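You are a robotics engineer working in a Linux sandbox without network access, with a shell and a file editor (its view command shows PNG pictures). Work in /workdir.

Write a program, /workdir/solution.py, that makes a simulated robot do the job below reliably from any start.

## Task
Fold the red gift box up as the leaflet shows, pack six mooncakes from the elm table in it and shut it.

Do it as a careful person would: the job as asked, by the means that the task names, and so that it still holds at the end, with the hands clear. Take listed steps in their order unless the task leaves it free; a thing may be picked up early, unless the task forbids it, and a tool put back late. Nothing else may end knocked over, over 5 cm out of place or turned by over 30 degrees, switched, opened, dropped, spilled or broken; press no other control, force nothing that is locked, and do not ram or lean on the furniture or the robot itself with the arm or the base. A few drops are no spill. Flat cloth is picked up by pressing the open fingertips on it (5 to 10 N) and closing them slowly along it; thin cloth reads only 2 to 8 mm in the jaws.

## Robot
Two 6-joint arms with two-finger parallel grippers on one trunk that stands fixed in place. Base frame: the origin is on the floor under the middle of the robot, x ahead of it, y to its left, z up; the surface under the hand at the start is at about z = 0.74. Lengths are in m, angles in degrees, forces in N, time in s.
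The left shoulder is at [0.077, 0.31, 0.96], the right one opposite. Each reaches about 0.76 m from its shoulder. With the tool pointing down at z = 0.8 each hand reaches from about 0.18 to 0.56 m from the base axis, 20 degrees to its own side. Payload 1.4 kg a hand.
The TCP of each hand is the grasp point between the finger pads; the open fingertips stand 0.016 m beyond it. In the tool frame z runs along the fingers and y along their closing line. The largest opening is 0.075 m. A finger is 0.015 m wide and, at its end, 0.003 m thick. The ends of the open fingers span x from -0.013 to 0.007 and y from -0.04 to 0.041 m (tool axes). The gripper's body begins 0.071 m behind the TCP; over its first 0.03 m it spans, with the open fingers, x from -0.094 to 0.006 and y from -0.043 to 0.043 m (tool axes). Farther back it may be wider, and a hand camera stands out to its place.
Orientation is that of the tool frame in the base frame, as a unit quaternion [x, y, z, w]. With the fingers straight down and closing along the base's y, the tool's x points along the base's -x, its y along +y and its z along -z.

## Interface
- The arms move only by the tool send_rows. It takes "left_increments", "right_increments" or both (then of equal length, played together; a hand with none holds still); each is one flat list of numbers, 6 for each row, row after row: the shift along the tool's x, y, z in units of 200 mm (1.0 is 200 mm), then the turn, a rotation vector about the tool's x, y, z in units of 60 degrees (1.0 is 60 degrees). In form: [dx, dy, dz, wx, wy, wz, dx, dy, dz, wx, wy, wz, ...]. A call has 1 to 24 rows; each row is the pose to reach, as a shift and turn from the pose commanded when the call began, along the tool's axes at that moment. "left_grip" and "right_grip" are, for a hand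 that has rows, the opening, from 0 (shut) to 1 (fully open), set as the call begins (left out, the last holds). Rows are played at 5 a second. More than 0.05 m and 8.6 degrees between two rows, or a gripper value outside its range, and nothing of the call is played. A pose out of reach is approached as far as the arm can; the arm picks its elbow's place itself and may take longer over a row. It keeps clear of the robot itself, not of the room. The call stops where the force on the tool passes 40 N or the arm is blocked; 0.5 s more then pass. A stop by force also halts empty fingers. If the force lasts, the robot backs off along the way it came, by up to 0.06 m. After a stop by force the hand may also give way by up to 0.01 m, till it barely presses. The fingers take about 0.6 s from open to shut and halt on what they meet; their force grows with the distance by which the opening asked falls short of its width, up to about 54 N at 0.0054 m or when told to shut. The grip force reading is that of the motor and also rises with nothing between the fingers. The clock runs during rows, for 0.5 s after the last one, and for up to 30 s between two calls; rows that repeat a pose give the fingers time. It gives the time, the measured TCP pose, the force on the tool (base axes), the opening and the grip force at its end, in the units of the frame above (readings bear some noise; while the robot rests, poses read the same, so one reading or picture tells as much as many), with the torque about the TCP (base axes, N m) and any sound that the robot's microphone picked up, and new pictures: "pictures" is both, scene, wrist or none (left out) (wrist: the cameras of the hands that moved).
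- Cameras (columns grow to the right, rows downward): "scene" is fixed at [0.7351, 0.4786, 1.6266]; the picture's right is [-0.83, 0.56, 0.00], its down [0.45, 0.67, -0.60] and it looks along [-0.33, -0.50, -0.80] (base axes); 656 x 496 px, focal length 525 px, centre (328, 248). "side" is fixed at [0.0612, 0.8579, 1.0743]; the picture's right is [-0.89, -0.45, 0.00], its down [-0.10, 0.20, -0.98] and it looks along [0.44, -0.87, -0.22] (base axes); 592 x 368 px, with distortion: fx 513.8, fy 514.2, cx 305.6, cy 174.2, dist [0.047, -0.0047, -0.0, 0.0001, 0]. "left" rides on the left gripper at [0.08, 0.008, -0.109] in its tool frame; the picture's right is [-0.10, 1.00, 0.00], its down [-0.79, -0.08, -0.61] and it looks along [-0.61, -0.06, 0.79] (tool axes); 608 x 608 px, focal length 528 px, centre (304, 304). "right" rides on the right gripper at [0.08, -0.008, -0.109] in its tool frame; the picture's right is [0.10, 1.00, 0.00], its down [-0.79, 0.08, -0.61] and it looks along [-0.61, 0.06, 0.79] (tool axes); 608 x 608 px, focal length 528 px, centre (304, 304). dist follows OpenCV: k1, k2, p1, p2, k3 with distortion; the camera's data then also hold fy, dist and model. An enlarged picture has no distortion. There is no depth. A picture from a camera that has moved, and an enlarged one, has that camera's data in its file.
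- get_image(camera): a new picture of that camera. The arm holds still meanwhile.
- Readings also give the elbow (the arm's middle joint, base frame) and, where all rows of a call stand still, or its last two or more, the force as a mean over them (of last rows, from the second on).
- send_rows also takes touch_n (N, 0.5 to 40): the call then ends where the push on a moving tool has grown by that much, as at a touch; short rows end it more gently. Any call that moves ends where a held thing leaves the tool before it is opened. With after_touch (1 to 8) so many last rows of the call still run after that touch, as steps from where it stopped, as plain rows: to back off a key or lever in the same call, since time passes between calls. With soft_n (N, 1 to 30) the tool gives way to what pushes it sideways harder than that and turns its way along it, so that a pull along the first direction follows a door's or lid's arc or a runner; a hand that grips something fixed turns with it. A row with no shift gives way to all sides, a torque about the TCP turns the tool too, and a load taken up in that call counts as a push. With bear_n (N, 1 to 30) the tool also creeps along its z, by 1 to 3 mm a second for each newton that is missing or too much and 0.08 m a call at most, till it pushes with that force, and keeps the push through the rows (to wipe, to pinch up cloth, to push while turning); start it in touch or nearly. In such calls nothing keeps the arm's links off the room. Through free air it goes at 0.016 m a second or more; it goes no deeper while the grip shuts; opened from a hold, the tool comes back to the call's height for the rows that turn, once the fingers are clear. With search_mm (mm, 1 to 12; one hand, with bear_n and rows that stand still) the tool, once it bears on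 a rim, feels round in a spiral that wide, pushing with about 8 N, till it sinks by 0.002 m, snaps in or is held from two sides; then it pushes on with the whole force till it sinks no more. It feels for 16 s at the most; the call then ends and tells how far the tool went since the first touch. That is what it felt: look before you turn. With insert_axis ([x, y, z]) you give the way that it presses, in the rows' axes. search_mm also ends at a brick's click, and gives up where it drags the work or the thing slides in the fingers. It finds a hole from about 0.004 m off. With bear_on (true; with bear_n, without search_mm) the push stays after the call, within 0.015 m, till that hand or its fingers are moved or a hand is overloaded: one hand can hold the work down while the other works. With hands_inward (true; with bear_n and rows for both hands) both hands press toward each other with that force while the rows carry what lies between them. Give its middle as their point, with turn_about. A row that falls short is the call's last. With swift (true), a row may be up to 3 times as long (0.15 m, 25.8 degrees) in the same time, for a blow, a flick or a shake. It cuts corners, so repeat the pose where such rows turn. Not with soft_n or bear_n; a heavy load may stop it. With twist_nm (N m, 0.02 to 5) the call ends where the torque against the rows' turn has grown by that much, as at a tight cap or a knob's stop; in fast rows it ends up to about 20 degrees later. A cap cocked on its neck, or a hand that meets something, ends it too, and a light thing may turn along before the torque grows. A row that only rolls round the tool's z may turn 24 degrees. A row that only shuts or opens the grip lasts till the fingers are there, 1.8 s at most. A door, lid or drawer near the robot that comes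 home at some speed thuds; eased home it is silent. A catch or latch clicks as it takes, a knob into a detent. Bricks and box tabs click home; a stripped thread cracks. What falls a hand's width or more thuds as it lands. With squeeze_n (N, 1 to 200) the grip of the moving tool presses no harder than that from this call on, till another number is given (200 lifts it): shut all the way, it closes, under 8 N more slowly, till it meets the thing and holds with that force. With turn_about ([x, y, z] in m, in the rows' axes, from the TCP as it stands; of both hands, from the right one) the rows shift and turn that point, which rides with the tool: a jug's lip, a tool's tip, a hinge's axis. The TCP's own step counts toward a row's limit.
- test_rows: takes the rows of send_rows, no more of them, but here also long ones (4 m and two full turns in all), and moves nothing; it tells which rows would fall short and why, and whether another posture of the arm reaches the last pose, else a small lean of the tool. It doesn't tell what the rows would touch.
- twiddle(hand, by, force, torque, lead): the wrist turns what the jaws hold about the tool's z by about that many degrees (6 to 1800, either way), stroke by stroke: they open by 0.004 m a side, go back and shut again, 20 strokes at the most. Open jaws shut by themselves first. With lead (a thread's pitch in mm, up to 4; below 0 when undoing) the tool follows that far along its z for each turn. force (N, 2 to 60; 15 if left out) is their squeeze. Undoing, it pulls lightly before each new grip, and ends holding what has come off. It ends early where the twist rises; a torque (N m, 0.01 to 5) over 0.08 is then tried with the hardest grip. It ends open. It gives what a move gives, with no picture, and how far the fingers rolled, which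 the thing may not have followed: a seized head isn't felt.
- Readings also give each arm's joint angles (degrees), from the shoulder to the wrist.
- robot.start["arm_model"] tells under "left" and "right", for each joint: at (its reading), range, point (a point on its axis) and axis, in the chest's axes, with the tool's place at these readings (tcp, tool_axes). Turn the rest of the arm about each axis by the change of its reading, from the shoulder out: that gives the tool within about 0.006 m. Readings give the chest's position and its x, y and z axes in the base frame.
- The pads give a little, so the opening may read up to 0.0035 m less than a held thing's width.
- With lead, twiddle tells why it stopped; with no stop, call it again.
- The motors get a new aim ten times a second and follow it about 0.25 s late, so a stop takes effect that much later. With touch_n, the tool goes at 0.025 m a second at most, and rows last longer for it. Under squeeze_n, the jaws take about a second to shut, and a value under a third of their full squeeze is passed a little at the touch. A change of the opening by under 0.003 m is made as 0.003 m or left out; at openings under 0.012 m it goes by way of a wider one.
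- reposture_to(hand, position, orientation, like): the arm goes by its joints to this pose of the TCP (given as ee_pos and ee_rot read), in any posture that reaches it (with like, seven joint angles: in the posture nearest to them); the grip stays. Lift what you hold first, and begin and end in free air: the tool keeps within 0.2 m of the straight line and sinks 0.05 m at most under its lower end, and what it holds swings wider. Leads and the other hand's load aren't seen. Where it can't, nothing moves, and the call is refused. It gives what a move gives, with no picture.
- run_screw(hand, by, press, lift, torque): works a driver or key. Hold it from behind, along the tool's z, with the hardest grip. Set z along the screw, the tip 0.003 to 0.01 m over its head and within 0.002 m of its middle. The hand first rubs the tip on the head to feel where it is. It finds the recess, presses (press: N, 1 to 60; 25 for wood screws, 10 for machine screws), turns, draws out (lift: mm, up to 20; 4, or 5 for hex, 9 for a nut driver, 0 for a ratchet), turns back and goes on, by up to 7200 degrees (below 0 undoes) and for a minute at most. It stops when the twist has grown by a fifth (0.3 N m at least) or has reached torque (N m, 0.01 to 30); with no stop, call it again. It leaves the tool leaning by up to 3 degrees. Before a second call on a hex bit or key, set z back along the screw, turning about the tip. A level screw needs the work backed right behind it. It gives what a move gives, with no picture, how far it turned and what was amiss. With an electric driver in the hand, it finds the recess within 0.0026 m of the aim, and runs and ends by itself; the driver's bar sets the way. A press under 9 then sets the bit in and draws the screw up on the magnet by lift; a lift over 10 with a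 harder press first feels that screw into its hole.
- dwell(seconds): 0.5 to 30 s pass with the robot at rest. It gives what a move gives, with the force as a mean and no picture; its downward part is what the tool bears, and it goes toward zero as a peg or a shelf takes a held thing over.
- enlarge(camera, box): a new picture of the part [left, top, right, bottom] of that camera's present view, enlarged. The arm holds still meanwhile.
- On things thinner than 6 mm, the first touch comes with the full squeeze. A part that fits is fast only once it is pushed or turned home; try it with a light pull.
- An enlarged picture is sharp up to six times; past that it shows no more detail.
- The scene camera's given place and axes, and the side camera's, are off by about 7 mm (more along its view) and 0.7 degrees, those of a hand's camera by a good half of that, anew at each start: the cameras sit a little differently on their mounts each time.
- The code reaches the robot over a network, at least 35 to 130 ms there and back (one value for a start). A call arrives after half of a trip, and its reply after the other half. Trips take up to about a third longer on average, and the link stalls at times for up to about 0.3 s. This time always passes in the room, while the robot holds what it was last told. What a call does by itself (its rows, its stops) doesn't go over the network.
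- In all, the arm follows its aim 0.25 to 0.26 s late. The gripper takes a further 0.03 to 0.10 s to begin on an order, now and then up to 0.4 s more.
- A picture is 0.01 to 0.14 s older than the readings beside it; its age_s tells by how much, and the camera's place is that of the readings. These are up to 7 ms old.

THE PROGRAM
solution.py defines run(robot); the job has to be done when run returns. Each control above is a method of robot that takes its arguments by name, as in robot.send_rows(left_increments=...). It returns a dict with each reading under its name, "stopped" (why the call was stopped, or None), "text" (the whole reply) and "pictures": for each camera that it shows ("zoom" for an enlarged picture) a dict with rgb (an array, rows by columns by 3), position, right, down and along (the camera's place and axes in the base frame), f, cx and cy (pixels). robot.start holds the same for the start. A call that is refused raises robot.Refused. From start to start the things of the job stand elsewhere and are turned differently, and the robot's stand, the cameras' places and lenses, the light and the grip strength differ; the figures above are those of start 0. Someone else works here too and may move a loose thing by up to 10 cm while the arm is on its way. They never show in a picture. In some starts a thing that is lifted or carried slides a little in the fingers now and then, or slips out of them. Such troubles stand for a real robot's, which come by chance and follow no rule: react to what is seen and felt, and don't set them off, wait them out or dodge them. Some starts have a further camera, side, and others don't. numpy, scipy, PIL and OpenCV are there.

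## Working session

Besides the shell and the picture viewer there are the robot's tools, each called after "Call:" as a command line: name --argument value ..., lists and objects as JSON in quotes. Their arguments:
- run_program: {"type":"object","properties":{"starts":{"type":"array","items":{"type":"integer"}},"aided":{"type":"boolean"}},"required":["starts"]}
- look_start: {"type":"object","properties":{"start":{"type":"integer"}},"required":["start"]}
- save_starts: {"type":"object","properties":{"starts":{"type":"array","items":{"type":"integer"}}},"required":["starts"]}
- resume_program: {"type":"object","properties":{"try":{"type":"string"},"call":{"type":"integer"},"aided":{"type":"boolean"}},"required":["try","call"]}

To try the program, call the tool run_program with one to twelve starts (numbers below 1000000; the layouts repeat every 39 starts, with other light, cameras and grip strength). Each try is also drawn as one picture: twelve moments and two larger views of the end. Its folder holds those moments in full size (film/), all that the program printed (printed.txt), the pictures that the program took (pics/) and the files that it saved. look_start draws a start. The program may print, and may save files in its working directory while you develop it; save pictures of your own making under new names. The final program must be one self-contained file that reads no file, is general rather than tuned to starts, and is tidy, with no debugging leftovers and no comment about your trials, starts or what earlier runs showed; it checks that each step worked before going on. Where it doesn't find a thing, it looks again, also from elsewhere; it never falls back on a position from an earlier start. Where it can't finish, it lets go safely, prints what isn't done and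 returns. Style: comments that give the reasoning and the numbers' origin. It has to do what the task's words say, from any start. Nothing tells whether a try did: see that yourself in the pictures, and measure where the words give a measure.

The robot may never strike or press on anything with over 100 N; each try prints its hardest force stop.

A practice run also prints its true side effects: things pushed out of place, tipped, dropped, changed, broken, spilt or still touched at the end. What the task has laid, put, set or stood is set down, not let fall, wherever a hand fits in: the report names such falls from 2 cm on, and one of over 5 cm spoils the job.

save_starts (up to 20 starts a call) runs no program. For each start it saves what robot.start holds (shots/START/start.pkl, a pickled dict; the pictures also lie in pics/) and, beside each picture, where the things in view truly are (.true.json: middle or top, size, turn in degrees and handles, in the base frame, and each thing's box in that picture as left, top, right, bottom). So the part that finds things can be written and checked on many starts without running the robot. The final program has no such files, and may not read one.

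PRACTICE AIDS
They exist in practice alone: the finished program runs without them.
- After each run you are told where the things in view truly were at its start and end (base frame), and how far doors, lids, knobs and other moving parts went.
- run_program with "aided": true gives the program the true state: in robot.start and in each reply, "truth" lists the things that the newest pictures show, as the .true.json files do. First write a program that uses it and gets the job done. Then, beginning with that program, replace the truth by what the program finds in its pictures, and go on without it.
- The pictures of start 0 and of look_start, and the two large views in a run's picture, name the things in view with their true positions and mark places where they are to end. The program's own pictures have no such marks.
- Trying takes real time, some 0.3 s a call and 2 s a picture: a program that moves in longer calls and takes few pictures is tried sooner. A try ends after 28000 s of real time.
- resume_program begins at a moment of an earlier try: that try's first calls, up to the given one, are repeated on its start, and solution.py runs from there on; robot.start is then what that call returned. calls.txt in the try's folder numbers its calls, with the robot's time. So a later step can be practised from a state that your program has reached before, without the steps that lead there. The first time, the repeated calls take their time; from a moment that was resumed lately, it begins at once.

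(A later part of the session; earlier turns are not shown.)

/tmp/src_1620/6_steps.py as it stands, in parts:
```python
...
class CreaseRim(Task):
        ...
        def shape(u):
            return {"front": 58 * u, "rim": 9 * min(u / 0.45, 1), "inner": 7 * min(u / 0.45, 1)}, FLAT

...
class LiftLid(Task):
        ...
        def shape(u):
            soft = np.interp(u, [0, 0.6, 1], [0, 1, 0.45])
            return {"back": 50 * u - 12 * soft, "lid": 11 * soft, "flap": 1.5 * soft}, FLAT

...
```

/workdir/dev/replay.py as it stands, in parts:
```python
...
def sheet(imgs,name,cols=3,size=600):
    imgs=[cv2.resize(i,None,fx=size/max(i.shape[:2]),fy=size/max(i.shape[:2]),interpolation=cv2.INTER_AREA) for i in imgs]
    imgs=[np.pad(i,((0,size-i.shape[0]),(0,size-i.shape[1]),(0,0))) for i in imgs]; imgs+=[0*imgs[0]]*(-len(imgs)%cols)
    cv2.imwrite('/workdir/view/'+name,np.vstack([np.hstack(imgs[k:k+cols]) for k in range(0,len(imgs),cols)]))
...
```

Call:
run_program --starts '[200,201,202,203,204,205,206,207,208,209]'

```text
start 200: the program ran to its end; ended at 987 s after 514 calls; force stops 0; side effects: none; picture: runs/130_start200/film.png
truly, at the start (base frame, m): red gift box middle [0.489, 0.034, 0.741], turned 177.0 degrees; mooncake middle [0.38, 0.276, 0.753], turned -67.0 degrees; red gift box inside top [0.489, 0.032, 0.743], turned 177.0 degrees; mooncake middle [0.512, 0.303, 0.753], turned -12.0 degrees; mooncake middle [0.547, -0.307, 0.753], turned -17.0 degrees; mooncake middle [0.461, -0.312, 0.753], turned -73.0 degrees; mooncake middle [0.592, 0.319, 0.753], turned 35.0 degrees; mooncake middle [0.669, -0.322, 0.753], turned 31.0 degrees; red gift box right lid wing middle [0.372, -0.147, 0.741], turned to 0.0 degrees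 (shut 90.0, open 0.0); red gift box right back ear middle [0.367, -0.053, 0.741], turned to 0.0 degrees (shut 90.0, open 0.0); wide green plug middle [0.422, 0.559, 0.744], turned -107.0 degrees; green lead middle [0.443, 0.445, 0.742]; red gift box lid middle [0.479, -0.15, 0.741], turned to 0.0 degrees (shut 90.0, open 0.0); small green plug middle [0.464, 0.557, 0.744], turned 88.0 degrees; red gift box lid flap middle [0.474, -0.235, 0.741], turned to 0.0 degrees (shut 90.0, open 0.0); red gift box right side middle [0.372, 0.041, 0.741], turned to 0.0 degrees (shut 90.0, open 0.0)
truly, at the end (base frame, m): red gift box middle [0.43, 0.064, 0.741], turned 170.0 degrees; mooncake middle [0.485, 0.018, 0.756], turned 2.0 degrees; red gift box inside top [0.429, 0.063, 0.743], turned 170.0 degrees; mooncake middle [0.491, 0.076, 0.756], turned 79.0 degrees; mooncake middle [0.428, 0.027, 0.756], turned -173.0 degrees; mooncake middle [0.366, 0.041, 0.756], turned 12.0 degrees; mooncake middle [0.378, 0.099, 0.756], turned 90.0 degrees; red gift box right front ear middle [0.372, 0.146, 0.762], turned to 89.5 degrees (shut 90.0, open 0.0); red gift box right side middle [0.334, 0.081, 0.762], turned to 89.6 degrees (shut 90.0, open 0.0); red gift box right lid wing middle [0.338, 0.075, 0.764], turned to 88.5 degrees (shut 90.0, open 0.0); red gift box wall top middle [0.442, 0.135, 0.783], turned to 82.6 degrees (shut 90.0, open 0.0); red gift box front wall middle [0.442, 0.138, 0.762], turned to 89.3 degrees (shut 90.0, open 0.0); red gift box inner wall middle [0.441, 0.131, 0.763], turned to 96.4 degrees (shut 90.0, open 0.0); red gift box lid flap middle [0.44, 0.126, 0.761], turned to 84.3 degrees (shut 90.0, open 0.0); red gift box lid middle [0.429, 0.057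, 0.78], turned to 95.2 degrees (shut 90.0, open 0.0); red gift box right back ear middle [0.346, 0.007, 0.762], turned to 89.3 degrees (shut 90.0, open 0.0)
truly, parts that move: red gift box right lid wing turns from 90 (shut) to 0 (open) degrees: 0 at the start, 0 to 148.3 on the way, 88.5 at the end; red gift box right back ear turns from 90 (shut) to 0 (open) degrees: 0 at the start, -19.2 to 147.1 on the way, 89.3 at the end; red gift box lid turns from 90 (shut) to 0 (open) degrees: 0 at the start, -1.3 to 95.2 on the way, 95.2 at the end; red gift box lid flap turns from 90 (shut) to 0 (open) degrees: 0 at the start, 0 to 118.4 on the way, 84.3 at the end; red gift box right side turns from 90 (shut) to 0 (open) degrees: 0 at the start, 0 to 144.4 on the way, 89.6 at the end; red gift box right front ear turns from 90 (shut) to 0 (open) degrees: 0 at the start, -18.8 to 147.5 on the way, 89.5 at the end; red gift box inner wall turns from 90 (shut) to 0 (open) degrees: 0 at the start, 0 to 108.8 on the way, 96.4 at the end; red gift box back wall turns from 90 (shut) to 0 (open) degrees: -0 at the start, -3.6 to 90.9 on the way, 86.8 at the end

start 201: the program ran to its end; ended at 1021 s after 533 calls; force stops 0; side effects: none; picture: runs/130_start201/film.png
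truly, at the start (base frame, m): red gift box middle [0.43, 0.036, 0.741], turned -170.0 degrees; mooncake middle [0.393, -0.344, 0.753], turned -77.0 degrees; red gift box inside top [0.431, 0.034, 0.743], turned -170.0 degrees; mooncake middle [0.483, -0.316, 0.753], turned -51.0 degrees; mooncake middle [0.343, 0.265, 0.753], turned -108.0 degrees; mooncake middle [0.602, 0.174, 0.753], turned -31.0 degrees; mooncake middle [0.555, 0.275, 0.753], turned 20.0 degrees; mooncake middle [0.642, -0.189, 0.753], turned 1.0 degrees; wide green plug middle [0.372, 0.559, 0.744], turned -107.0 degrees; red gift box right back ear middle [0.332, -0.078, 0.741], turned to 0.0 degrees (shut 90.0, open 0.0); red gift box right lid wing middle [0.358, -0.167, 0.741], turned to 0.0 degrees (shut 90.0, open 0.0); small green plug middle [0.414, 0.557, 0.744], turned 88.0 degrees; green lead middle [0.393, 0.445, 0.742]; wide yellow plug middle [0.452, 0.559, 0.744], turned -21.0 degrees; red gift box right side middle [0.315, 0.015, 0.741], turned to 0.0 degrees (shut 90.0, open 0.0); red gift box back wall middle [0.447, -0.057, 0.741], turned to -0.0 degrees (shut 90.0, open 0.0)
truly, at the end (base frame, m): red gift box middle [0.42, 0.059, 0.741], turned 171.0 degrees; mooncake middle [0.474, 0.014, 0.756], turned -72.0 degrees; red gift box inside top [0.419, 0.058, 0.743], turned 171.0 degrees; mooncake middle [0.484, 0.073, 0.756], turned 51.0 degrees; mooncake middle [0.419, 0.021, 0.756], turned 146.0 degrees; mooncake middle [0.422, 0.083, 0.756], turned 17.0 degrees; mooncake middle [0.36, 0.038, 0.756], turned 26.0 degrees; mooncake middle [0.367, 0.092, 0.756], turned 25.0 degrees; red gift box right front ear middle [0.361, 0.141, 0.762], turned to 89.5 degrees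 (shut 90.0, open 0.0); red gift box wall top middle [0.431, 0.13, 0.783], turned to 84.6 degrees (shut 90.0, open 0.0); red gift box right side middle [0.324, 0.075, 0.762], turned to 89.4 degrees (shut 90.0, open 0.0); red gift box right lid wing middle [0.328, 0.071, 0.764], turned to 88.1 degrees (shut 90.0, open 0.0); red gift box front wall middle [0.432, 0.133, 0.762], turned to 89.3 degrees (shut 90.0, open 0.0); red gift box inner wall middle [0.43, 0.126, 0.763], turned to 94.4 degrees (shut 90.0, open 0.0); red gift box lid flap middle [0.43, 0.122, 0.76], turned to 87.3 degrees (shut 90.0, open 0.0); red gift box lid middle [0.419, 0.054, 0.779], turned to 92.9 degrees (shut 90.0, open 0.0)
truly, parts that move: red gift box right back ear turns from 90 (shut) to 0 (open) degrees: 0 at the start, -17.8 to 146.3 on the way, 89.5 at the end; red gift box right lid wing turns from 90 (shut) to 0 (open) degrees: 0 at the start, 0 to 147.4 on the way, 88.1 at the end; red gift box right side turns from 90 (shut) to 0 (open) degrees: 0 at the start, 0 to 143.8 on the way, 89.4 at the end; red gift box back wall turns from 90 (shut) to 0 (open) degrees: -0 at the start, -1.7 to 91.4 on the way, 90 at the end; red gift box lid turns from 90 (shut) to 0 (open) degrees: 0 at the start, -1.4 to 92.9 on the way, 92.9 at the end; red gift box right front ear turns from 90 (shut) to 0 (open) degrees: 0 at the start, -17.4 to 146.5 on the way, 89.5 at the end; red gift box lid flap turns from 90 (shut) to 0 (open) degrees: 0 at the start, 0 to 120 on the way, 87.3 at the end; red gift box inner wall turns from 90 (shut) to 0 (open) degrees: 0 at the start, 0 to 110.6 on the way, 94.4 at the end

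start 202: the program ran to its end; ended at 1017 s after 526 calls; force stops 0; side effects: none; picture: runs/130_start202/film.png
truly, at the start (base frame, m): red gift box middle [0.37, -0.085, 0.741], turned 154.0 degrees; mooncake middle [0.366, 0.163, 0.753], turned -94.0 degrees; red gift box inside top [0.369, -0.087, 0.743], turned 154.0 degrees; mooncake middle [0.452, 0.213, 0.753], turned 25.0 degrees; mooncake middle [0.456, 0.127, 0.753], turned -53.0 degrees; mooncake middle [0.469, -0.456, 0.753], turned 34.0 degrees; mooncake middle [0.453, -0.366, 0.753], turned -25.0 degrees; mooncake middle [0.335, -0.444, 0.753], turned -52.0 degrees; red gift box right front ear middle [0.308, 0.053, 0.741], turned to 0.0 degrees (shut 90.0, open 0.0); red gift box right side middle [0.265, -0.033, 0.741], turned to 0.0 degrees (shut 90.0, open 0.0); red gift box front wall middle [0.412, 0.0, 0.741], turned to -0.0 degrees (shut 90.0, open 0.0); red gift box right back ear middle [0.223, -0.117, 0.741], turned to 0.0 degrees (shut 90.0, open 0.0); red gift box wall top middle [0.423, 0.021, 0.741], turned to -0.0 degrees (shut 90.0, open 0.0); red gift box inner wall middle [0.433, 0.042, 0.741], turned to 0.0 degrees (shut 90.0, open 0.0); red gift box lid middle [0.288, -0.25, 0.741], turned to -0.0 degrees (shut 90.0, open 0.0); red gift box back wall middle [0.328, -0.17, 0.741], turned to -0.0 degrees (shut 90.0, open 0.0)
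truly, at the end (base frame, m): red gift box middle [0.43, 0.033, 0.741], turned 163.0 degrees; mooncake middle [0.442, 0.058, 0.756], turned 95.0 degrees; red gift box inside top [0.43, 0.031, 0.743], turned 163.0 degrees; mooncake middle [0.478, -0.016, 0.756], turned -20.0 degrees; mooncake middle [0.491, 0.035, 0.756], turned -96.0 degrees; mooncake middle [0.424, -0.002, 0.756], turned -19.0 degrees; mooncake middle [0.369, 0.02, 0.756], turned 154.0 degrees; mooncake middle [0.383, 0.074, 0.756], turned 84.0 degrees; red gift box right front ear middle [0.384, 0.122, 0.762], turned to 89.5 degrees (shut 90.0, open 0.0); red gift box right side middle [0.338, 0.062, 0.762], turned to 89.5 degrees (shut 90.0, open 0.0); red gift box right lid wing middle [0.341, 0.057, 0.764], turned to 88.0 degrees (shut 90.0, open 0.0); red gift box wall top middle [0.451, 0.101, 0.783], turned to 82.6 degrees (shut 90.0, open 0.0); red gift box right back ear middle [0.339, -0.012, 0.762], turned to 90.9 degrees (shut 90.0, open 0.0); red gift box back wall middle [0.408, -0.038, 0.762], turned to 89.6 degrees (shut 90.0, open 0.0); red gift box inner wall middle [0.45, 0.097, 0.763], turned to 96.3 degrees (shut 90.0, open 0.0); red gift box lid middle [0.429, 0.028, 0.779], turned to 93.1 degrees (shut 90.0, open 0.0)
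truly, parts that move: red gift box right front ear turns from 90 (shut) to 0 (open) degrees: 0 at the start, -22.5 to 147.3 on the way, 89.5 at the end; red gift box right side turns from 90 (shut) to 0 (open) degrees: 0 at the start, 0 to 145.8 on the way, 89.5 at the end; red gift box front wall turns from 90 (shut) to 0 (open) degrees: -0 at the start, -3.7 to 92.6 on the way, 89.3 at the end; red gift box right back ear turns from 90 (shut) to 0 (open) degrees: 0 at the start, -23 to 147.2 on the way, 90.9 at the end; red gift box wall top turns from 90 (shut) to 0 (open) degrees: -0 at the start, -0.1 to 114.1 on the way, 82.6 at the end; red gift box inner wall turns from 90 (shut) to 0 (open) degrees: 0 at the start, 0 to 110.7 on the way, 96.3 at the end; red gift box lid turns from 90 (shut) to 0 (open) degrees: -0 at the start, -1.8 to 93.1 on the way, 93.1 at the end; red gift box back wall turns from 90 (shut) to 0 (open) degrees: -0 at the start, -8.9 to 90.8 on the way, 89.6 at the end

start 203: the program ran to its end; ended at 1201 s after 596 calls; force stops 0; side effects: none; picture: runs/130_start203/film.png
truly, at the start (base frame, m): red gift box middle [0.482, 0.062, 0.741], turned 169.0 degrees; mooncake middle [0.742, -0.255, 0.753], turned -6.0 degrees; red gift box inside top [0.482, 0.06, 0.743], turned 169.0 degrees; mooncake middle [0.55, -0.263, 0.753], turned -21.0 degrees; mooncake middle [0.468, -0.255, 0.753], turned -67.0 degrees; mooncake middle [0.717, 0.33, 0.753], turned -18.0 degrees; mooncake middle [0.561, 0.317, 0.753], turned -76.0 degrees; mooncake middle [0.447, 0.293, 0.753], turned -110.0 degrees; wide green plug middle [0.422, 0.609, 0.744], turned -107.0 degrees; green lead middle [0.443, 0.495, 0.742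]; small green plug middle [0.464, 0.607, 0.744], turned 88.0 degrees; red gift box right lid wing middle [0.342, -0.102, 0.741], turned to 0.0 degrees (shut 90.0, open 0.0); wide yellow plug middle [0.502, 0.609, 0.744], turned -21.0 degrees; red gift box right back ear middle [0.35, -0.009, 0.741], turned to 0.0 degrees (shut 90.0, open 0.0); yellow lead middle [0.523, 0.495, 0.742]; red gift box lid middle [0.448, -0.119, 0.741], turned to 0.0 degrees (shut 90.0, open 0.0)
truly, at the end (base frame, m): red gift box middle [0.421, 0.085, 0.741], turned 164.0 degrees; mooncake middle [0.357, 0.069, 0.756], turned 108.0 degrees; red gift box inside top [0.421, 0.083, 0.743], turned 164.0 degrees; mooncake middle [0.472, 0.032, 0.756], turned -81.0 degrees; mooncake middle [0.486, 0.093, 0.756], turned 3.0 degrees; mooncake middle [0.417, 0.051, 0.756], turned -25.0 degrees; mooncake middle [0.426, 0.108, 0.756], turned 2.0 degrees; mooncake middle [0.367, 0.123, 0.766], turned -37.0 degrees; red gift box right front ear middle [0.372, 0.173, 0.762], turned to 89.5 degrees (shut 90.0, open 0.0); red gift box right lid wing middle [0.331, 0.107, 0.774], turned to 88.2 degrees (shut 90.0, open 0.0); red gift box right side middle [0.328, 0.112, 0.762], turned to 88.8 degrees (shut 90.0, open 0.0); red gift box wall top middle [0.441, 0.153, 0.783], turned to 85.1 degrees (shut 90.0, open 0.0); red gift box lid flap middle [0.438, 0.145, 0.78], turned to 89.3 degrees (shut 90.0, open 0.0); red gift box front wall middle [0.442, 0.156, 0.762], turned to 89.3 degrees (shut 90.0, open 0.0); red gift box inner wall middle [0.44, 0.15, 0.763], turned to 93.9 degrees (shut 90.0, open 0.0); red gift box lid middle [0.419, 0.077, 0.789], turned to 88.0 degrees (shut 90.0, open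 0.0)
truly, parts that move: red gift box right lid wing turns from 90 (shut) to 0 (open) degrees: 0 at the start, 0 to 148.2 on the way, 88.2 at the end; red gift box right back ear turns from 90 (shut) to 0 (open) degrees: 0 at the start, -22.2 to 146.8 on the way, 89.2 at the end; red gift box lid turns from 90 (shut) to 0 (open) degrees: 0 at the start, -1.3 to 89.8 on the way, 88 at the end; red gift box right front ear turns from 90 (shut) to 0 (open) degrees: 0 at the start, -21.7 to 147.7 on the way, 89.5 at the end; red gift box lid flap turns from 90 (shut) to 0 (open) degrees: 0 at the start, 0 to 119.8 on the way, 89.3 at the end; red gift box right side turns from 90 (shut) to 0 (open) degrees: 0 at the start, 0 to 145.4 on the way, 88.8 at the end; red gift box inner wall turns from 90 (shut) to 0 (open) degrees: 0 at the start, 0 to 99.5 on the way, 93.9 at the end; red gift box wall top turns from 90 (shut) to 0 (open) degrees: -0 at the start, -0.2 to 115.9 on the way, 85.1 at the end
cake 6: what was held has left the jaws
cake 6: what was held has left the jaws
cake 6: the right jaws don't hold what they should
cake 6: the right jaws don't hold what they should
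cake 6: the right jaws don't hold what they should
cake 6: the right jaws don't hold what they should
cake 6: the right jaws don't hold what they should

start 204: the program ran to its end; ended at 962 s after 487 calls; force stops 0; side effects: none; picture: runs/130_start204/film.png
truly, at the start (base frame, m): red gift box middle [0.477, 0.024, 0.741], turned 179.0 degrees; mooncake middle [0.505, -0.314, 0.753], turned -17.0 degrees; red gift box inside top [0.477, 0.022, 0.743], turned 179.0 degrees; mooncake middle [0.612, -0.326, 0.753], turned 4.0 degrees; mooncake middle [0.599, 0.31, 0.753], turned -8.0 degrees; mooncake middle [0.361, 0.268, 0.753], turned -111.0 degrees; mooncake middle [0.422, -0.319, 0.753], turned -74.0 degrees; mooncake middle [0.463, 0.266, 0.753], turned -12.0 degrees; red gift box right lid wing middle [0.368, -0.162, 0.741], turned to 0.0 degrees (shut 90.0, open 0.0); red gift box right back ear middle [0.36, -0.069, 0.741], turned to 0.0 degrees (shut 90.0, open 0.0); red gift box lid middle [0.476, -0.16, 0.741], turned to 0.0 degrees (shut 90.0, open 0.0); red gift box lid flap middle [0.475, -0.245, 0.741], turned to 0.0 degrees (shut 90.0, open 0.0); red gift box back wall middle [0.476, -0.071, 0.741], turned to -0.0 degrees (shut 90.0, open 0.0); green lead middle [0.393, 0.445, 0.742]; wide green plug middle [0.372, 0.559, 0.744], turned -107.0 degrees; red gift box right side middle [0.36, 0.025, 0.741], turned to 0.0 degrees (shut 90.0, open 0.0)
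truly, at the end (base frame, m): red gift box middle [0.435, 0.063, 0.741], turned 163.0 degrees; mooncake middle [0.48, 0.011, 0.756], turned 16.0 degrees; red gift box inside top [0.435, 0.061, 0.743], turned 163.0 degrees; mooncake middle [0.498, 0.067, 0.756], turned 35.0 degrees; mooncake middle [0.427, 0.03, 0.756], turned -22.0 degrees; mooncake middle [0.443, 0.087, 0.756], turned 34.0 degrees; mooncake middle [0.371, 0.048, 0.756], turned 42.0 degrees; mooncake middle [0.389, 0.105, 0.756], turned 0.0 degrees; red gift box right front ear middle [0.388, 0.151, 0.762], turned to 89.5 degrees (shut 90.0, open 0.0); red gift box right side middle [0.343, 0.091, 0.762], turned to 89.6 degrees (shut 90.0, open 0.0); red gift box right lid wing middle [0.345, 0.085, 0.764], turned to 88.0 degrees (shut 90.0, open 0.0); red gift box wall top middle [0.456, 0.131, 0.783], turned to 81.6 degrees (shut 90.0, open 0.0); red gift box front wall middle [0.457, 0.134, 0.762], turned to 89.3 degrees (shut 90.0, open 0.0); red gift box inner wall middle [0.455, 0.127, 0.763], turned to 97.3 degrees (shut 90.0, open 0.0); red gift box lid flap middle [0.453, 0.123, 0.76], turned to 83.9 degrees (shut 90.0, open 0.0); green lead middle [0.393, 0.445, 0.742]
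truly, parts that move: red gift box right lid wing turns from 90 (shut) to 0 (open) degrees: 0 at the start, 0 to 147.4 on the way, 88 at the end; red gift box right back ear turns from 90 (shut) to 0 (open) degrees: 0 at the start, -20 to 146.3 on the way, 89.3 at the end; red gift box lid turns from 90 (shut) to 0 (open) degrees: 0 at the start, -1.5 to 95.6 on the way, 95.6 at the end; red gift box lid flap turns from 90 (shut) to 0 (open) degrees: 0 at the start, -4.6 to 119.6 on the way, 83.9 at the end; red gift box back wall turns from 90 (shut) to 0 (open) degrees: -0 at the start, -2.6 to 90.9 on the way, 86.9 at the end; red gift box right side turns from 90 (shut) to 0 (open) degrees: 0 at the start, 0 to 144.7 on the way, 89.6 at the end; red gift box right front ear turns from 90 (shut) to 0 (open) degrees: 0 at the start, -19.6 to 146.1 on the way, 89.5 at the end; red gift box inner wall turns from 90 (shut) to 0 (open) degrees: 0 at the start, -0.1 to 108.7 on the way, 97.3 at the end

start 205: the program ran to its end; ended at 1035 s after 546 calls; force stops 0; side effects: none; picture: runs/130_start205/film.png
truly, at the start (base frame, m): red gift box middle [0.489, 0.051, 0.741], turned -173.0 degrees; mooncake middle [0.415, -0.316, 0.753], turned -65.0 degrees; red gift box inside top [0.489, 0.049, 0.743], turned -173.0 degrees; mooncake middle [0.389, 0.302, 0.753], turned -16.0 degrees; mooncake middle [0.34, 0.226, 0.753], turned -70.0 degrees; mooncake middle [0.615, 0.279, 0.753], turned 17.0 degrees; mooncake middle [0.502, -0.353, 0.753], turned -7.0 degrees; mooncake middle [0.593, -0.293, 0.753], turned -12.0 degrees; red gift box right front ear middle [0.361, 0.131, 0.741], turned to 0.0 degrees (shut 90.0, open 0.0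); red gift box right back ear middle [0.385, -0.057, 0.741], turned to 0.0 degrees (shut 90.0, open 0.0); red gift box right side middle [0.372, 0.036, 0.741], turned to 0.0 degrees (shut 90.0, open 0.0); red gift box right lid wing middle [0.406, -0.148, 0.741], turned to 0.0 degrees (shut 90.0, open 0.0); red gift box front wall middle [0.477, 0.145, 0.741], turned to -0.0 degrees (shut 90.0, open 0.0); red gift box wall top middle [0.474, 0.168, 0.741], turned to -0.0 degrees (shut 90.0, open 0.0); red gift box inner wall middle [0.471, 0.192, 0.741], turned to 0.0 degrees (shut 90.0, open 0.0); red gift box back wall middle [0.501, -0.043, 0.741], turned to -0.0 degrees (shut 90.0, open 0.0)
truly, at the end (base frame, m): red gift box middle [0.427, 0.064, 0.741], turned 172.0 degrees; mooncake middle [0.48, 0.02, 0.756], turned -14.0 degrees; red gift box inside top [0.426, 0.062, 0.743], turned 172.0 degrees; mooncake middle [0.433, 0.09, 0.756], turned 18.0 degrees; mooncake middle [0.366, 0.042, 0.756], turned 24.0 degrees; mooncake middle [0.376, 0.097, 0.756], turned 97.0 degrees; red gift box right front ear middle [0.366, 0.144, 0.762], turned to 89.5 degrees (shut 90.0, open 0.0); red gift box right side middle [0.331, 0.077, 0.762], turned to 89.4 degrees (shut 90.0, open 0.0); red gift box wall top middle [0.436, 0.134, 0.783], turned to 83.4 degrees (shut 90.0, open 0.0); red gift box right lid wing middle [0.334, 0.073, 0.764], turned to 88.2 degrees (shut 90.0, open 0.0); red gift box front wall middle [0.437, 0.138, 0.762], turned to 89.3 degrees (shut 90.0, open 0.0); red gift box inner wall middle [0.436, 0.131, 0.763], turned to 95.6 degrees (shut 90.0, open 0.0); red gift box lid flap middle [0.435, 0.127, 0.76], turned to 86.5 degrees (shut 90.0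, open 0.0); red gift box lid middle [0.426, 0.059, 0.779], turned to 93.5 degrees (shut 90.0, open 0.0); green lead middle [0.393, 0.445, 0.742]; red gift box right back ear middle [0.344, 0.004, 0.762], turned to 89.5 degrees (shut 90.0, open 0.0)
truly, parts that move: red gift box right front ear turns from 90 (shut) to 0 (open) degrees: 0 at the start, -18.2 to 145.6 on the way, 89.5 at the end; red gift box right back ear turns from 90 (shut) to 0 (open) degrees: 0 at the start, -18.6 to 146.8 on the way, 89.5 at the end; red gift box right side turns from 90 (shut) to 0 (open) degrees: 0 at the start, 0 to 144.3 on the way, 89.4 at the end; red gift box right lid wing turns from 90 (shut) to 0 (open) degrees: 0 at the start, 0 to 147.5 on the way, 88.2 at the end; red gift box front wall turns from 90 (shut) to 0 (open) degrees: -0 at the start, -4.9 to 91.2 on the way, 89.3 at the end; red gift box wall top turns from 90 (shut) to 0 (open) degrees: -0 at the start, -0.2 to 115.4 on the way, 83.4 at the end; red gift box inner wall turns from 90 (shut) to 0 (open) degrees: 0 at the start, 0 to 110.6 on the way, 95.6 at the end; red gift box back wall turns from 90 (shut) to 0 (open) degrees: -0 at the start, -1.7 to 90.9 on the way, 89.3 at the end

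start 206: the program ran to its end; ended at 1067 s after 534 calls; force stops 0; side effects: none; picture: runs/130_start206/film.png
truly, at the start (base frame, m): red gift box middle [0.477, 0.005, 0.741], turned 157.0 degrees; mooncake middle [0.526, 0.257, 0.753], turned -71.0 degrees; red gift box inside top [0.476, 0.003, 0.743], turned 157.0 degrees; mooncake middle [0.704, 0.161, 0.753], turned -6.0 degrees; mooncake middle [0.438, 0.255, 0.753], turned -97.0 degrees; mooncake middle [0.536, -0.367, 0.753], turned 29.0 degrees; mooncake middle [0.402, -0.356, 0.753], turned -95.0 degrees; mooncake middle [0.576, -0.259, 0.753], turned -6.0 degrees; red gift box lid middle [0.404, -0.164, 0.741], turned to -0.0 degrees (shut 90.0, open 0.0); red gift box right lid wing middle [0.304, -0.124, 0.741], turned to 0.0 degrees (shut 90.0, open 0.0); wide green plug middle [0.422, 0.509, 0.744], turned -107.0 degrees; red gift box lid flap middle [0.37, -0.242, 0.741], turned to 0.0 degrees (shut 90.0, open 0.0); red gift box back wall middle [0.439, -0.082, 0.741], turned to -0.0 degrees (shut 90.0, open 0.0); small green plug middle [0.464, 0.507, 0.744], turned 88.0 degrees; red gift box right back ear middle [0.332, -0.035, 0.741], turned to 0.0 degrees (shut 90.0, open 0.0); red gift box left lid wing middle [0.501, -0.209, 0.741], turned to 0.0 degrees (shut 90.0, open 0.0)
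truly, at the end (base frame, m): red gift box middle [0.428, 0.06, 0.741], turned 170.0 degrees; mooncake middle [0.483, 0.014, 0.756], turned -55.0 degrees; red gift box inside top [0.428, 0.058, 0.743], turned 170.0 degrees; mooncake middle [0.499, 0.084, 0.756], turned 34.0 degrees; mooncake middle [0.424, 0.027, 0.756], turned -6.0 degrees; mooncake middle [0.432, 0.084, 0.756], turned 40.0 degrees; mooncake middle [0.368, 0.037, 0.756], turned 58.0 degrees; mooncake middle [0.377, 0.094, 0.756], turned 40.0 degrees; red gift box right front ear middle [0.37, 0.142, 0.762], turned to 89.5 degrees (shut 90.0, open 0.0); red gift box right side middle [0.333, 0.076, 0.762], turned to 89.6 degrees (shut 90.0, open 0.0); red gift box wall top middle [0.44, 0.13, 0.783], turned to 82.2 degrees (shut 90.0, open 0.0); red gift box right lid wing middle [0.336, 0.07, 0.764], turned to 88.1 degrees (shut 90.0, open 0.0); red gift box front wall middle [0.44, 0.133, 0.762], turned to 89.3 degrees (shut 90.0, open 0.0); red gift box inner wall middle [0.439, 0.126, 0.763], turned to 96.7 degrees (shut 90.0, open 0.0); red gift box lid flap middle [0.438, 0.122, 0.76], turned to 84.2 degrees (shut 90.0, open 0.0); green lead middle [0.443, 0.395, 0.742]
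truly, parts that move: red gift box lid turns from 90 (shut) to 0 (open) degrees: -0 at the start, -1.3 to 95.3 on the way, 95.3 at the end; red gift box right lid wing turns from 90 (shut) to 0 (open) degrees: 0 at the start, 0 to 147.5 on the way, 88.1 at the end; red gift box lid flap turns from 90 (shut) to 0 (open) degrees: 0 at the start, 0 to 120.2 on the way, 84.2 at the end; red gift box back wall turns from 90 (shut) to 0 (open) degrees: -0 at the start, -2.1 to 91.2 on the way, 86.8 at the end; red gift box right back ear turns from 90 (shut) to 0 (open) degrees: 0 at the start, -21.4 to 145.9 on the way, 89.3 at the end; red gift box left lid wing turns from 90 (shut) to 0 (open) degrees: 0 at the start, 0 to 148.7 on the way, 88.5 at the end; red gift box right front ear turns from 90 (shut) to 0 (open) degrees: 0 at the start, -20.9 to 146.7 on the way, 89.5 at the end; red gift box wall top turns from 90 (shut) to 0 (open) degrees: -0 at the start, -0 to 115.8 on the way, 82.2 at the end
cake 5: the right jaws don't hold what they should

start 207: the program ran to its end; ended at 1083 s after 556 calls; force stops 0; side effects: none; picture: runs/130_start207/film.png
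truly, at the start (base frame, m): red gift box middle [0.515, 0.106, 0.741], turned 152.0 degrees; mooncake middle [0.483, 0.341, 0.753], turned -86.0 degrees; red gift box inside top [0.514, 0.104, 0.743], turned 152.0 degrees; mooncake middle [0.75, -0.204, 0.753], turned 56.0 degrees; mooncake middle [0.445, -0.264, 0.753], turned -95.0 degrees; mooncake middle [0.589, 0.342, 0.753], turned -48.0 degrees; mooncake middle [0.553, -0.258, 0.753], turned 5.0 degrees; mooncake middle [0.675, 0.338, 0.753], turned -13.0 degrees; red gift box lid flap middle [0.387, -0.131, 0.741], turned to 0.0 degrees (shut 90.0, open 0.0); wide green plug middle [0.472, 0.609, 0.744], turned -107.0 degrees; red gift box right lid wing middle [0.331, -0.008, 0.741], turned to 0.0 degrees (shut 90.0, open 0.0); red gift box lid middle [0.427, -0.057, 0.741], turned to -0.0 degrees (shut 90.0, open 0.0); green lead middle [0.493, 0.495, 0.742]; small green plug middle [0.514, 0.607, 0.744], turned 88.0 degrees; wide yellow plug middle [0.552, 0.609, 0.744], turned -21.0 degrees; red gift box left lid wing middle [0.52, -0.11, 0.741], turned to 0.0 degrees (shut 90.0, open 0.0)
truly, at the end (base frame, m): red gift box middle [0.459, 0.098, 0.741], turned -165.0 degrees; mooncake middle [0.525, 0.08, 0.756], turned -70.0 degrees; red gift box inside top [0.46, 0.096, 0.743], turned -165.0 degrees; mooncake middle [0.512, 0.135, 0.756], turned 56.0 degrees; mooncake middle [0.471, 0.065, 0.756], turned -152.0 degrees; mooncake middle [0.455, 0.124, 0.756], turned -19.0 degrees; mooncake middle [0.414, 0.05, 0.756], turned 59.0 degrees; mooncake middle [0.4, 0.106, 0.756], turned 121.0 degrees; red gift box right back ear middle [0.407, 0.01, 0.762], turned to 89.3 degrees (shut 90.0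, open 0.0); red gift box right front ear middle [0.373, 0.148, 0.762], turned to 89.5 degrees (shut 90.0, open 0.0); red gift box wall top middle [0.441, 0.166, 0.783], turned to 82.8 degrees (shut 90.0, open 0.0); red gift box right side middle [0.366, 0.073, 0.762], turned to 89.6 degrees (shut 90.0, open 0.0); red gift box right lid wing middle [0.371, 0.069, 0.764], turned to 88.0 degrees (shut 90.0, open 0.0); red gift box back wall middle [0.479, 0.025, 0.762], turned to 87.1 degrees (shut 90.0, open 0.0); red gift box front wall middle [0.44, 0.169, 0.762], turned to 89.3 degrees (shut 90.0, open 0.0); red gift box inner wall middle [0.442, 0.162, 0.763], turned to 96.1 degrees (shut 90.0, open 0.0)
truly, parts that move: red gift box lid flap turns from 90 (shut) to 0 (open) degrees: 0 at the start, 0 to 119 on the way, 83.9 at the end; red gift box right lid wing turns from 90 (shut) to 0 (open) degrees: 0 at the start, 0 to 147.5 on the way, 88 at the end; red gift box lid turns from 90 (shut) to 0 (open) degrees: -0 at the start, -0.3 to 95.6 on the way, 95.6 at the end; red gift box left lid wing turns from 90 (shut) to 0 (open) degrees: 0 at the start, 0 to 148.8 on the way, 88.6 at the end; red gift box right back ear turns from 90 (shut) to 0 (open) degrees: 0 at the start, -22.1 to 147.3 on the way, 89.3 at the end; red gift box right side turns from 90 (shut) to 0 (open) degrees: 0 at the start, 0 to 145.5 on the way, 89.6 at the end; red gift box back wall turns from 90 (shut) to 0 (open) degrees: -0 at the start, -5 to 91.4 on the way, 87.1 at the end; red gift box right front ear turns from 90 (shut) to 0 (open) degrees: 0 at the start, -21.6 to 145.6 on the way, 89.5 at the end

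start 208: the program ran to its end; ended at 970 s after 488 calls; force stops 0; side effects: none; picture: runs/130_start208/film.png
truly, at the start (base frame, m): red gift box middle [0.387, 0.036, 0.741], turned 153.0 degrees; mooncake middle [0.437, -0.297, 0.753], turned -40.0 degrees; red gift box inside top [0.386, 0.035, 0.743], turned 153.0 degrees; mooncake middle [0.35, -0.314, 0.753], turned -53.0 degrees; mooncake middle [0.346, 0.26, 0.753], turned -115.0 degrees; mooncake middle [0.484, -0.183, 0.753], turned 34.0 degrees; mooncake middle [0.54, 0.268, 0.753], turned 12.0 degrees; mooncake middle [0.457, 0.3, 0.753], turned -28.0 degrees; red gift box right side middle [0.282, 0.088, 0.741], turned to 0.0 degrees (shut 90.0, open 0.0); red gift box right front ear middle [0.325, 0.175, 0.741], turned to 0.0 degrees (shut 90.0, open 0.0); red gift box right lid wing middle [0.207, -0.083, 0.741], turned to 0.0 degrees (shut 90.0, open 0.0); red gift box lid middle [0.305, -0.129, 0.741], turned to -0.0 degrees (shut 90.0, open 0.0); red gift box right back ear middle [0.24, 0.004, 0.741], turned to 0.0 degrees (shut 90.0, open 0.0); red gift box back wall middle [0.345, -0.049, 0.741], turned to -0.0 degrees (shut 90.0, open 0.0); red gift box front wall middle [0.429, 0.121, 0.741], turned to -0.0 degrees (shut 90.0, open 0.0); red gift box wall top middle [0.44, 0.142, 0.741], turned to -0.0 degrees (shut 90.0, open 0.0)
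truly, at the end (base frame, m): red gift box middle [0.43, 0.064, 0.741], turned 171.0 degrees; mooncake middle [0.49, 0.014, 0.756], turned 26.0 degrees; red gift box inside top [0.43, 0.062, 0.743], turned 171.0 degrees; mooncake middle [0.496, 0.081, 0.756], turned 91.0 degrees; mooncake middle [0.426, 0.029, 0.756], turned -10.0 degrees; mooncake middle [0.437, 0.089, 0.756], turned 60.0 degrees; mooncake middle [0.371, 0.042, 0.756], turned 50.0 degrees; mooncake middle [0.38, 0.099, 0.756], turned 34.0 degrees; red gift box right front ear middle [0.371, 0.145, 0.762], turned to 89.5 degrees (shut 90.0, open 0.0); red gift box right side middle [0.334, 0.079, 0.762], turned to 89.4 degrees (shut 90.0, open 0.0); red gift box wall top middle [0.441, 0.134, 0.783], turned to 84.5 degrees (shut 90.0, open 0.0); red gift box right lid wing middle [0.338, 0.075, 0.764], turned to 88.2 degrees (shut 90.0, open 0.0); red gift box front wall middle [0.442, 0.137, 0.762], turned to 89.3 degrees (shut 90.0, open 0.0); red gift box inner wall middle [0.441, 0.13, 0.763], turned to 94.4 degrees (shut 90.0, open 0.0); green lead middle [0.343, 0.445, 0.742]; red gift box lid flap middle [0.44, 0.127, 0.76], turned to 87.2 degrees (shut 90.0, open 0.0)
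truly, parts that move: red gift box right side turns from 90 (shut) to 0 (open) degrees: 0 at the start, 0 to 144.9 on the way, 89.4 at the end; red gift box right front ear turns from 90 (shut) to 0 (open) degrees: 0 at the start, -20.1 to 144.7 on the way, 89.5 at the end; red gift box right lid wing turns from 90 (shut) to 0 (open) degrees: 0 at the start, 0 to 147.8 on the way, 88.2 at the end; red gift box lid turns from 90 (shut) to 0 (open) degrees: -0 at the start, -1.6 to 93 on the way, 93 at the end; red gift box right back ear turns from 90 (shut) to 0 (open) degrees: 0 at the start, -20.5 to 146.4 on the way, 89.8 at the end; red gift box back wall turns from 90 (shut) to 0 (open) degrees: -0 at the start, -0 to 90.7 on the way, 90 at the end; red gift box front wall turns from 90 (shut) to 0 (open) degrees: -0 at the start, -2.6 to 91.1 on the way, 89.3 at the end; red gift box wall top turns from 90 (shut) to 0 (open) degrees: -0 at the start, -0 to 116.2 on the way, 84.5 at the end
('back ear', 1): the right jaws don't hold what they should

start 209: the program ran to its end; ended at 1239 s after 638 calls; force stops 0; side effects: none; picture: runs/130_start209/film.png
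truly, at the start (base frame, m): red gift box middle [0.503, 0.068, 0.742], turned 170.0 degrees; mooncake middle [0.571, -0.279, 0.753], turned 38.0 degrees; red gift box inside top [0.503, 0.067, 0.743], turned 170.0 degrees; mooncake middle [0.431, -0.335, 0.753], turned -5.0 degrees; mooncake middle [0.604, 0.269, 0.753], turned 3.0 degrees; mooncake middle [0.354, -0.298, 0.753], turned -41.0 degrees; mooncake middle [0.406, 0.282, 0.753], turned -58.0 degrees; mooncake middle [0.505, 0.305, 0.753], turned -48.0 degrees; green lead middle [0.393, 0.445, 0.742]; wide green plug middle [0.372, 0.559, 0.744], turned -107.0 degrees; red gift box right lid wing middle [0.366, -0.098, 0.741], turned to 0.0 degrees (shut 90.0, open 0.0); small green plug middle [0.414, 0.557, 0.744], turned 88.0 degrees; wide yellow plug middle [0.452, 0.559, 0.744], turned -21.0 degrees; yellow lead middle [0.473, 0.445, 0.742]; red gift box right back ear middle [0.372, -0.005, 0.742], turned to 0.0 degrees (shut 90.0, open 0.0); red gift box lid flap middle [0.458, -0.197, 0.741], turned to 0.0 degrees (shut 90.0, open 0.0)
truly, at the end (base frame, m): red gift box middle [0.431, 0.068, 0.741], turned -173.0 degrees; mooncake middle [0.494, 0.04, 0.756], turned -13.0 degrees; red gift box inside top [0.431, 0.066, 0.743], turned -173.0 degrees; mooncake middle [0.487, 0.097, 0.756], turned -169.0 degrees; mooncake middle [0.441, 0.035, 0.756], turned 47.0 degrees; mooncake middle [0.429, 0.089, 0.756], turned 83.0 degrees; mooncake middle [0.378, 0.029, 0.756], turned 83.0 degrees; mooncake middle [0.37, 0.083, 0.756], turned 39.0 degrees; red gift box wall top middle [0.422, 0.138, 0.783], turned to 81.3 degrees (shut 90.0, open 0.0); red gift box right front ear middle [0.351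, 0.129, 0.762], turned to 89.5 degrees (shut 90.0, open 0.0); red gift box front wall middle [0.421, 0.141, 0.762], turned to 89.3 degrees (shut 90.0, open 0.0); red gift box inner wall middle [0.422, 0.134, 0.763], turned to 97.6 degrees (shut 90.0, open 0.0); red gift box lid flap middle [0.423, 0.13, 0.76], turned to 84.2 degrees (shut 90.0, open 0.0); red gift box left front ear middle [0.492, 0.147, 0.762], turned to 89.5 degrees (shut 90.0, open 0.0); red gift box right side middle [0.335, 0.055, 0.762], turned to 89.6 degrees (shut 90.0, open 0.0); red gift box lid middle [0.432, 0.061, 0.779], turned to 95.4 degrees (shut 90.0, open 0.0)
truly, parts that move: red gift box right lid wing turns from 90 (shut) to 0 (open) degrees: 0 at the start, 0 to 147.9 on the way, 88.4 at the end; red gift box right back ear turns from 90 (shut) to 0 (open) degrees: 0 at the start, -18.5 to 146.9 on the way, 89.3 at the end; red gift box lid flap turns from 90 (shut) to 0 (open) degrees: 0 at the start, 0 to 122.8 on the way, 84.2 at the end; red gift box right front ear turns from 90 (shut) to 0 (open) degrees: 0 at the start, -18.1 to 144.6 on the way, 89.5 at the end; red gift box lid turns from 90 (shut) to 0 (open) degrees: 0 at the start, -1.7 to 95.4 on the way, 95.4 at the end; red gift box right side turns from 90 (shut) to 0 (open) degrees: 0 at the start, 0 to 144.1 on the way, 89.6 at the end; red gift box inner wall turns from 90 (shut) to 0 (open) degrees: 0 at the start, 0 to 111.1 on the way, 97.6 at the end; red gift box wall top turns from 90 (shut) to 0 (open) degrees: 0 at the start, 0 to 108.8 on the way, 81.3 at the end
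RollFront: the tabs haven't clicked
```

```bash
cd /workdir; cp solution.py /tmp/solution_130.py; ls runs/130_start203 runs/130_start203/film; tail -120 runs/130_start203/calls.txt | cut -c1-150; ls runs/130_start203/pics | tail -5
```

```text
runs/130_start203:
calls.txt
film
film.png
pics
printed.txt
solution.py

runs/130_start203/film:
00_0s.png
01_48s.png
02_86s.png
03_135s.png
04_209s.png
05_298s.png
06_373s.png
07_515s.png
08_712s.png
09_879s.png
10_1037s.png
11_1201s.png
477 966.6 s dwell
478 967.9 s send_rows
479 969.3 s send_rows
480 972.9 s send_rows
481 973.1 s enlarge
482 973.2 s get_image
483 973.3 s get_image
484 982.7 s send_rows
485 982.8 s get_image
486 985.9 s send_rows
487 992.4 s send_rows
488 993.6 s send_rows
489 994.9 s send_rows
490 997.5 s send_rows
491 997.6 s enlarge
492 997.8 s get_image
493 997.9 s get_image
494 1003.9 s send_rows
495 1004.0 s get_image
496 1006.9 s send_rows
497 1012.3 s send_rows
498 1013.6 s send_rows
499 1015.0 s send_rows
500 1017.5 s send_rows
501 1017.6 s enlarge
502 1017.7 s get_image
503 1017.9 s get_image
504 1023.2 s send_rows
505 1023.3 s get_image
506 1026.2 s send_rows
507 1031.6 s send_rows
508 1032.8 s send_rows
509 1034.3 s send_rows
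510 1036.9 s send_rows
511 1037.0 s enlarge
512 1037.2 s get_image
513 1037.3 s get_image
514 1043.1 s send_rows
515 1043.2 s get_image
516 1046.1 s send_rows
517 1051.5 s send_rows
518 1052.8 s send_rows
519 1054.2 s send_rows
520 1057.1 s send_rows
521 1057.2 s enlarge
522 1057.3 s get_image
523 1057.5 s get_image
524 1067.7 s send_rows
525 1067.8 s get_image
526 1070.6 s send_rows
527 1076.1 s send_rows
528 1077.3 s send_rows
529 1078.6 s send_rows
530 1082.2 s send_rows
531 1082.4 s enlarge
532 1082.5 s get_image
533 1082.6 s get_image
534 1088.0 s send_rows
535 1088.1 s get_image
536 1090.9 s send_rows
537 1094.8 s send_rows
538 1097.0 s send_rows
539 1101.2 s send_rows
540 1101.4 s get_image
541 1103.3 s send_rows
542 1104.6 s send_rows
543 1106.0 s send_rows
544 1108.9 s send_rows
545 1109.0 s enlarge
546 1109.1 s get_image
547 1109.3 s get_image
548 1113.1 s send_rows
549 1113.3 s get_image
550 1114.8 s send_rows
551 1116.4 s send_rows
552 1118.5 s send_rows
553 1119.9 s send_rows
554 1121.2 s send_rows
555 1123.8 s send_rows
556 1124.0 s enlarge
557 1124.1 s get_image
558 1124.2 s get_image
559 1128.3 s send_rows
560 1128.4 s get_image
561 1131.0 s send_rows
562 1132.5 s send_rows
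563 1137.9 s send_rows
564 1138.9 s send_rows
565 1143.5 s dwell
566 1148.8 s send_rows
567 1153.4 s dwell
568 1154.7 s send_rows
569 1156.0 s send_rows
570 1159.0 s send_rows
571 1160.4 s send_rows
572 1160.5 s get_image
573 1162.7 s send_rows
574 1165.1 s send_rows
575 1166.1 s send_rows
576 1167.8 s send_rows
577 1169.8 s send_rows
578 1171.1 s send_rows
579 1172.3 s send_rows
580 1173.7 s send_rows
581 1176.0 s send_rows
582 1179.6 s dwell
583 1181.6 s send_rows
584 1184.9 s send_rows
585 1185.0 s enlarge
586 1185.2 s get_image
587 1185.3 s get_image
588 1188.5 s send_rows
589 1188.6 s get_image
590 1191.8 s send_rows
591 1196.4 s dwell
592 1198.0 s send_rows
593 1201.0 s send_rows
594 1201.1 s enlarge
595 1201.2 s get_image
596 1201.4 s get_image
648_zoom.png
649_left.json
649_left.png
650_right.json
650_right.png
```

View /workdir/runs/130_start203/film.png

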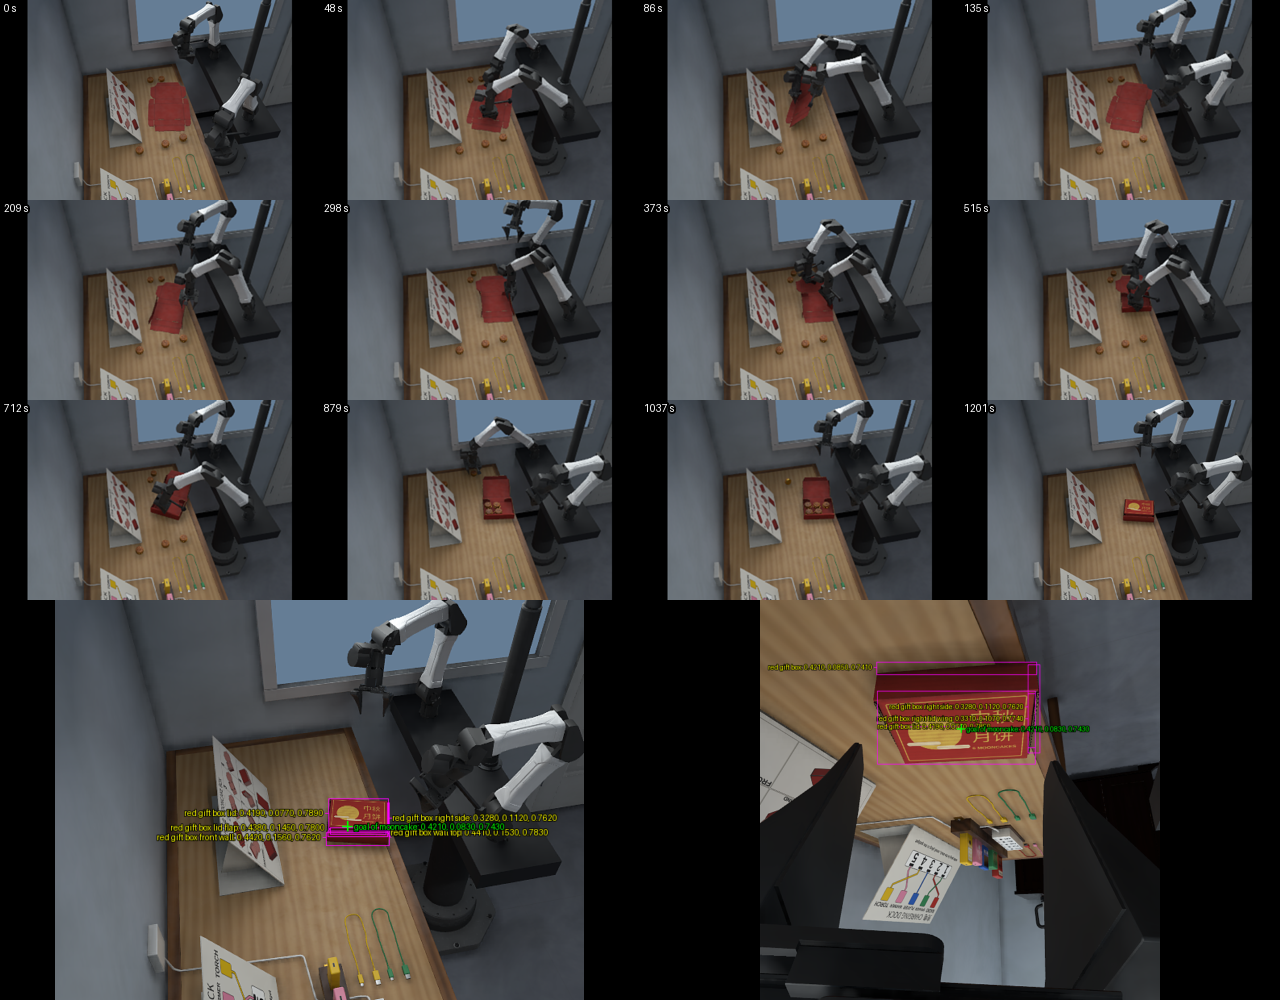

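```bash
cd /workdir; ls runs/130_start203/pics/*.png | tail -62 | xargs -n1 basename | tr '\n' ' '; sed -n 440,477p runs/130_start203/calls.txt | tr '\n' ';'; cat runs/130_start203/printed.txt
```

```text
465_left.png 466_right.png 468_right.png 473_right.png 478_zoom.png 479_left.png 480_right.png 482_right.png 488_right.png 493_zoom.png 494_left.png 495_right.png 497_right.png 506_zoom.png 507_left.png 509_right.png 511_right.png 519_zoom.png 520_left.png 521_right.png 523_right.png 531_zoom.png 532_left.png 533_right.png 536_right.png 542_zoom.png 543_left.png 544_right.png 546_right.png 552_zoom.png 553_left.png 554_right.png 556_right.png 563_zoom.png 564_left.png 565_right.png 567_right.png 573_zoom.png 574_left.png 575_right.png 577_right.png 583_zoom.png 584_left.png 585_right.png 587_right.png 593_right.png 598_zoom.png 599_left.png 600_right.png 602_left.png 609_zoom.png 610_left.png 611_right.png 613_left.png 626_left.png 639_zoom.png 640_left.png 641_right.png 643_left.png 648_zoom.png 649_left.png 650_right.png 440 891.6 s send_rows;441 893.1 s send_rows;442 894.5 s send_rows;443 897.0 s send_rows;444 897.1 s enlarge;445 897.2 s get_image;446 897.4 s get_image;447 906.2 s send_rows;448 906.3 s get_image;449 909.7 s send_rows;450 913.7 s send_rows;451 914.8 s send_rows;452 918.2 s send_rows;453 919.4 s send_rows;454 920.9 s send_rows;455 922.3 s send_rows;456 924.8 s send_rows;457 924.9 s enlarge;458 925.1 s get_image;459 925.2 s get_image;460 931.5 s send_rows;461 931.7 s get_image;462 934.5 s send_rows;463 938.4 s send_rows;464 941.8 s send_rows;465 943.5 s dwell;466 944.7 s send_rows;467 946.1 s send_rows;468 948.4 s send_rows;469 948.5 s enlarge;470 948.6 s get_image;471 948.8 s get_image;472 955.1 s send_rows;473 955.2 s get_image;474 958.0 s send_rows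;475 961.9 s send_rows;476 965.0 s send_rows;477 966.6 s dwell;cake 6: what was held has left the jaws
cake 6: what was held has left the jaws
cake 6: the right jaws don't hold what they should
cake 6: the right jaws don't hold what they should
cake 6: the right jaws don't hold what they should
cake 6: the right jaws don't hold what they should
cake 6: the right jaws don't hold what they should
```

```bash
cd /workdir; cat > dev/sheet.py <<'E'
import sys, cv2, numpy as np
# sheet.py out cols size files...
out, cols, size = sys.argv[1], int(sys.argv[2]), int(sys.argv[3])
ims=[]
for f in sys.argv[4:]:
    im=cv2.imread(f); h,w=im.shape[:2]; s=size/max(h,w); im=cv2.resize(im,(int(w*s),int(h*s)),interpolation=cv2.INTER_AREA)
    c=np.zeros((size,size,3),np.uint8); c[:im.shape[0],:im.shape[1]]=im
    p=f.split('/'); cv2.putText(c,(p[-3][-8:] if len(p)>2 else '')+' '+p[-1][:-4],(3,14),0,0.45,(0,255,255),1); ims.append(c)
while len(ims)%cols: ims.append(0*ims[0])
cv2.imwrite(out,np.vstack([np.hstack(ims[i:i+cols]) for i in range(0,len(ims),cols)]))
E
P=runs/130_start203/pics; python3 dev/sheet.py view/a.png 4 360 $P/{497,511,523,536,546,556,567,577,587,593}_right.png $P/598_zoom.png $P/599_left.png
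```

```text
(no output)
```

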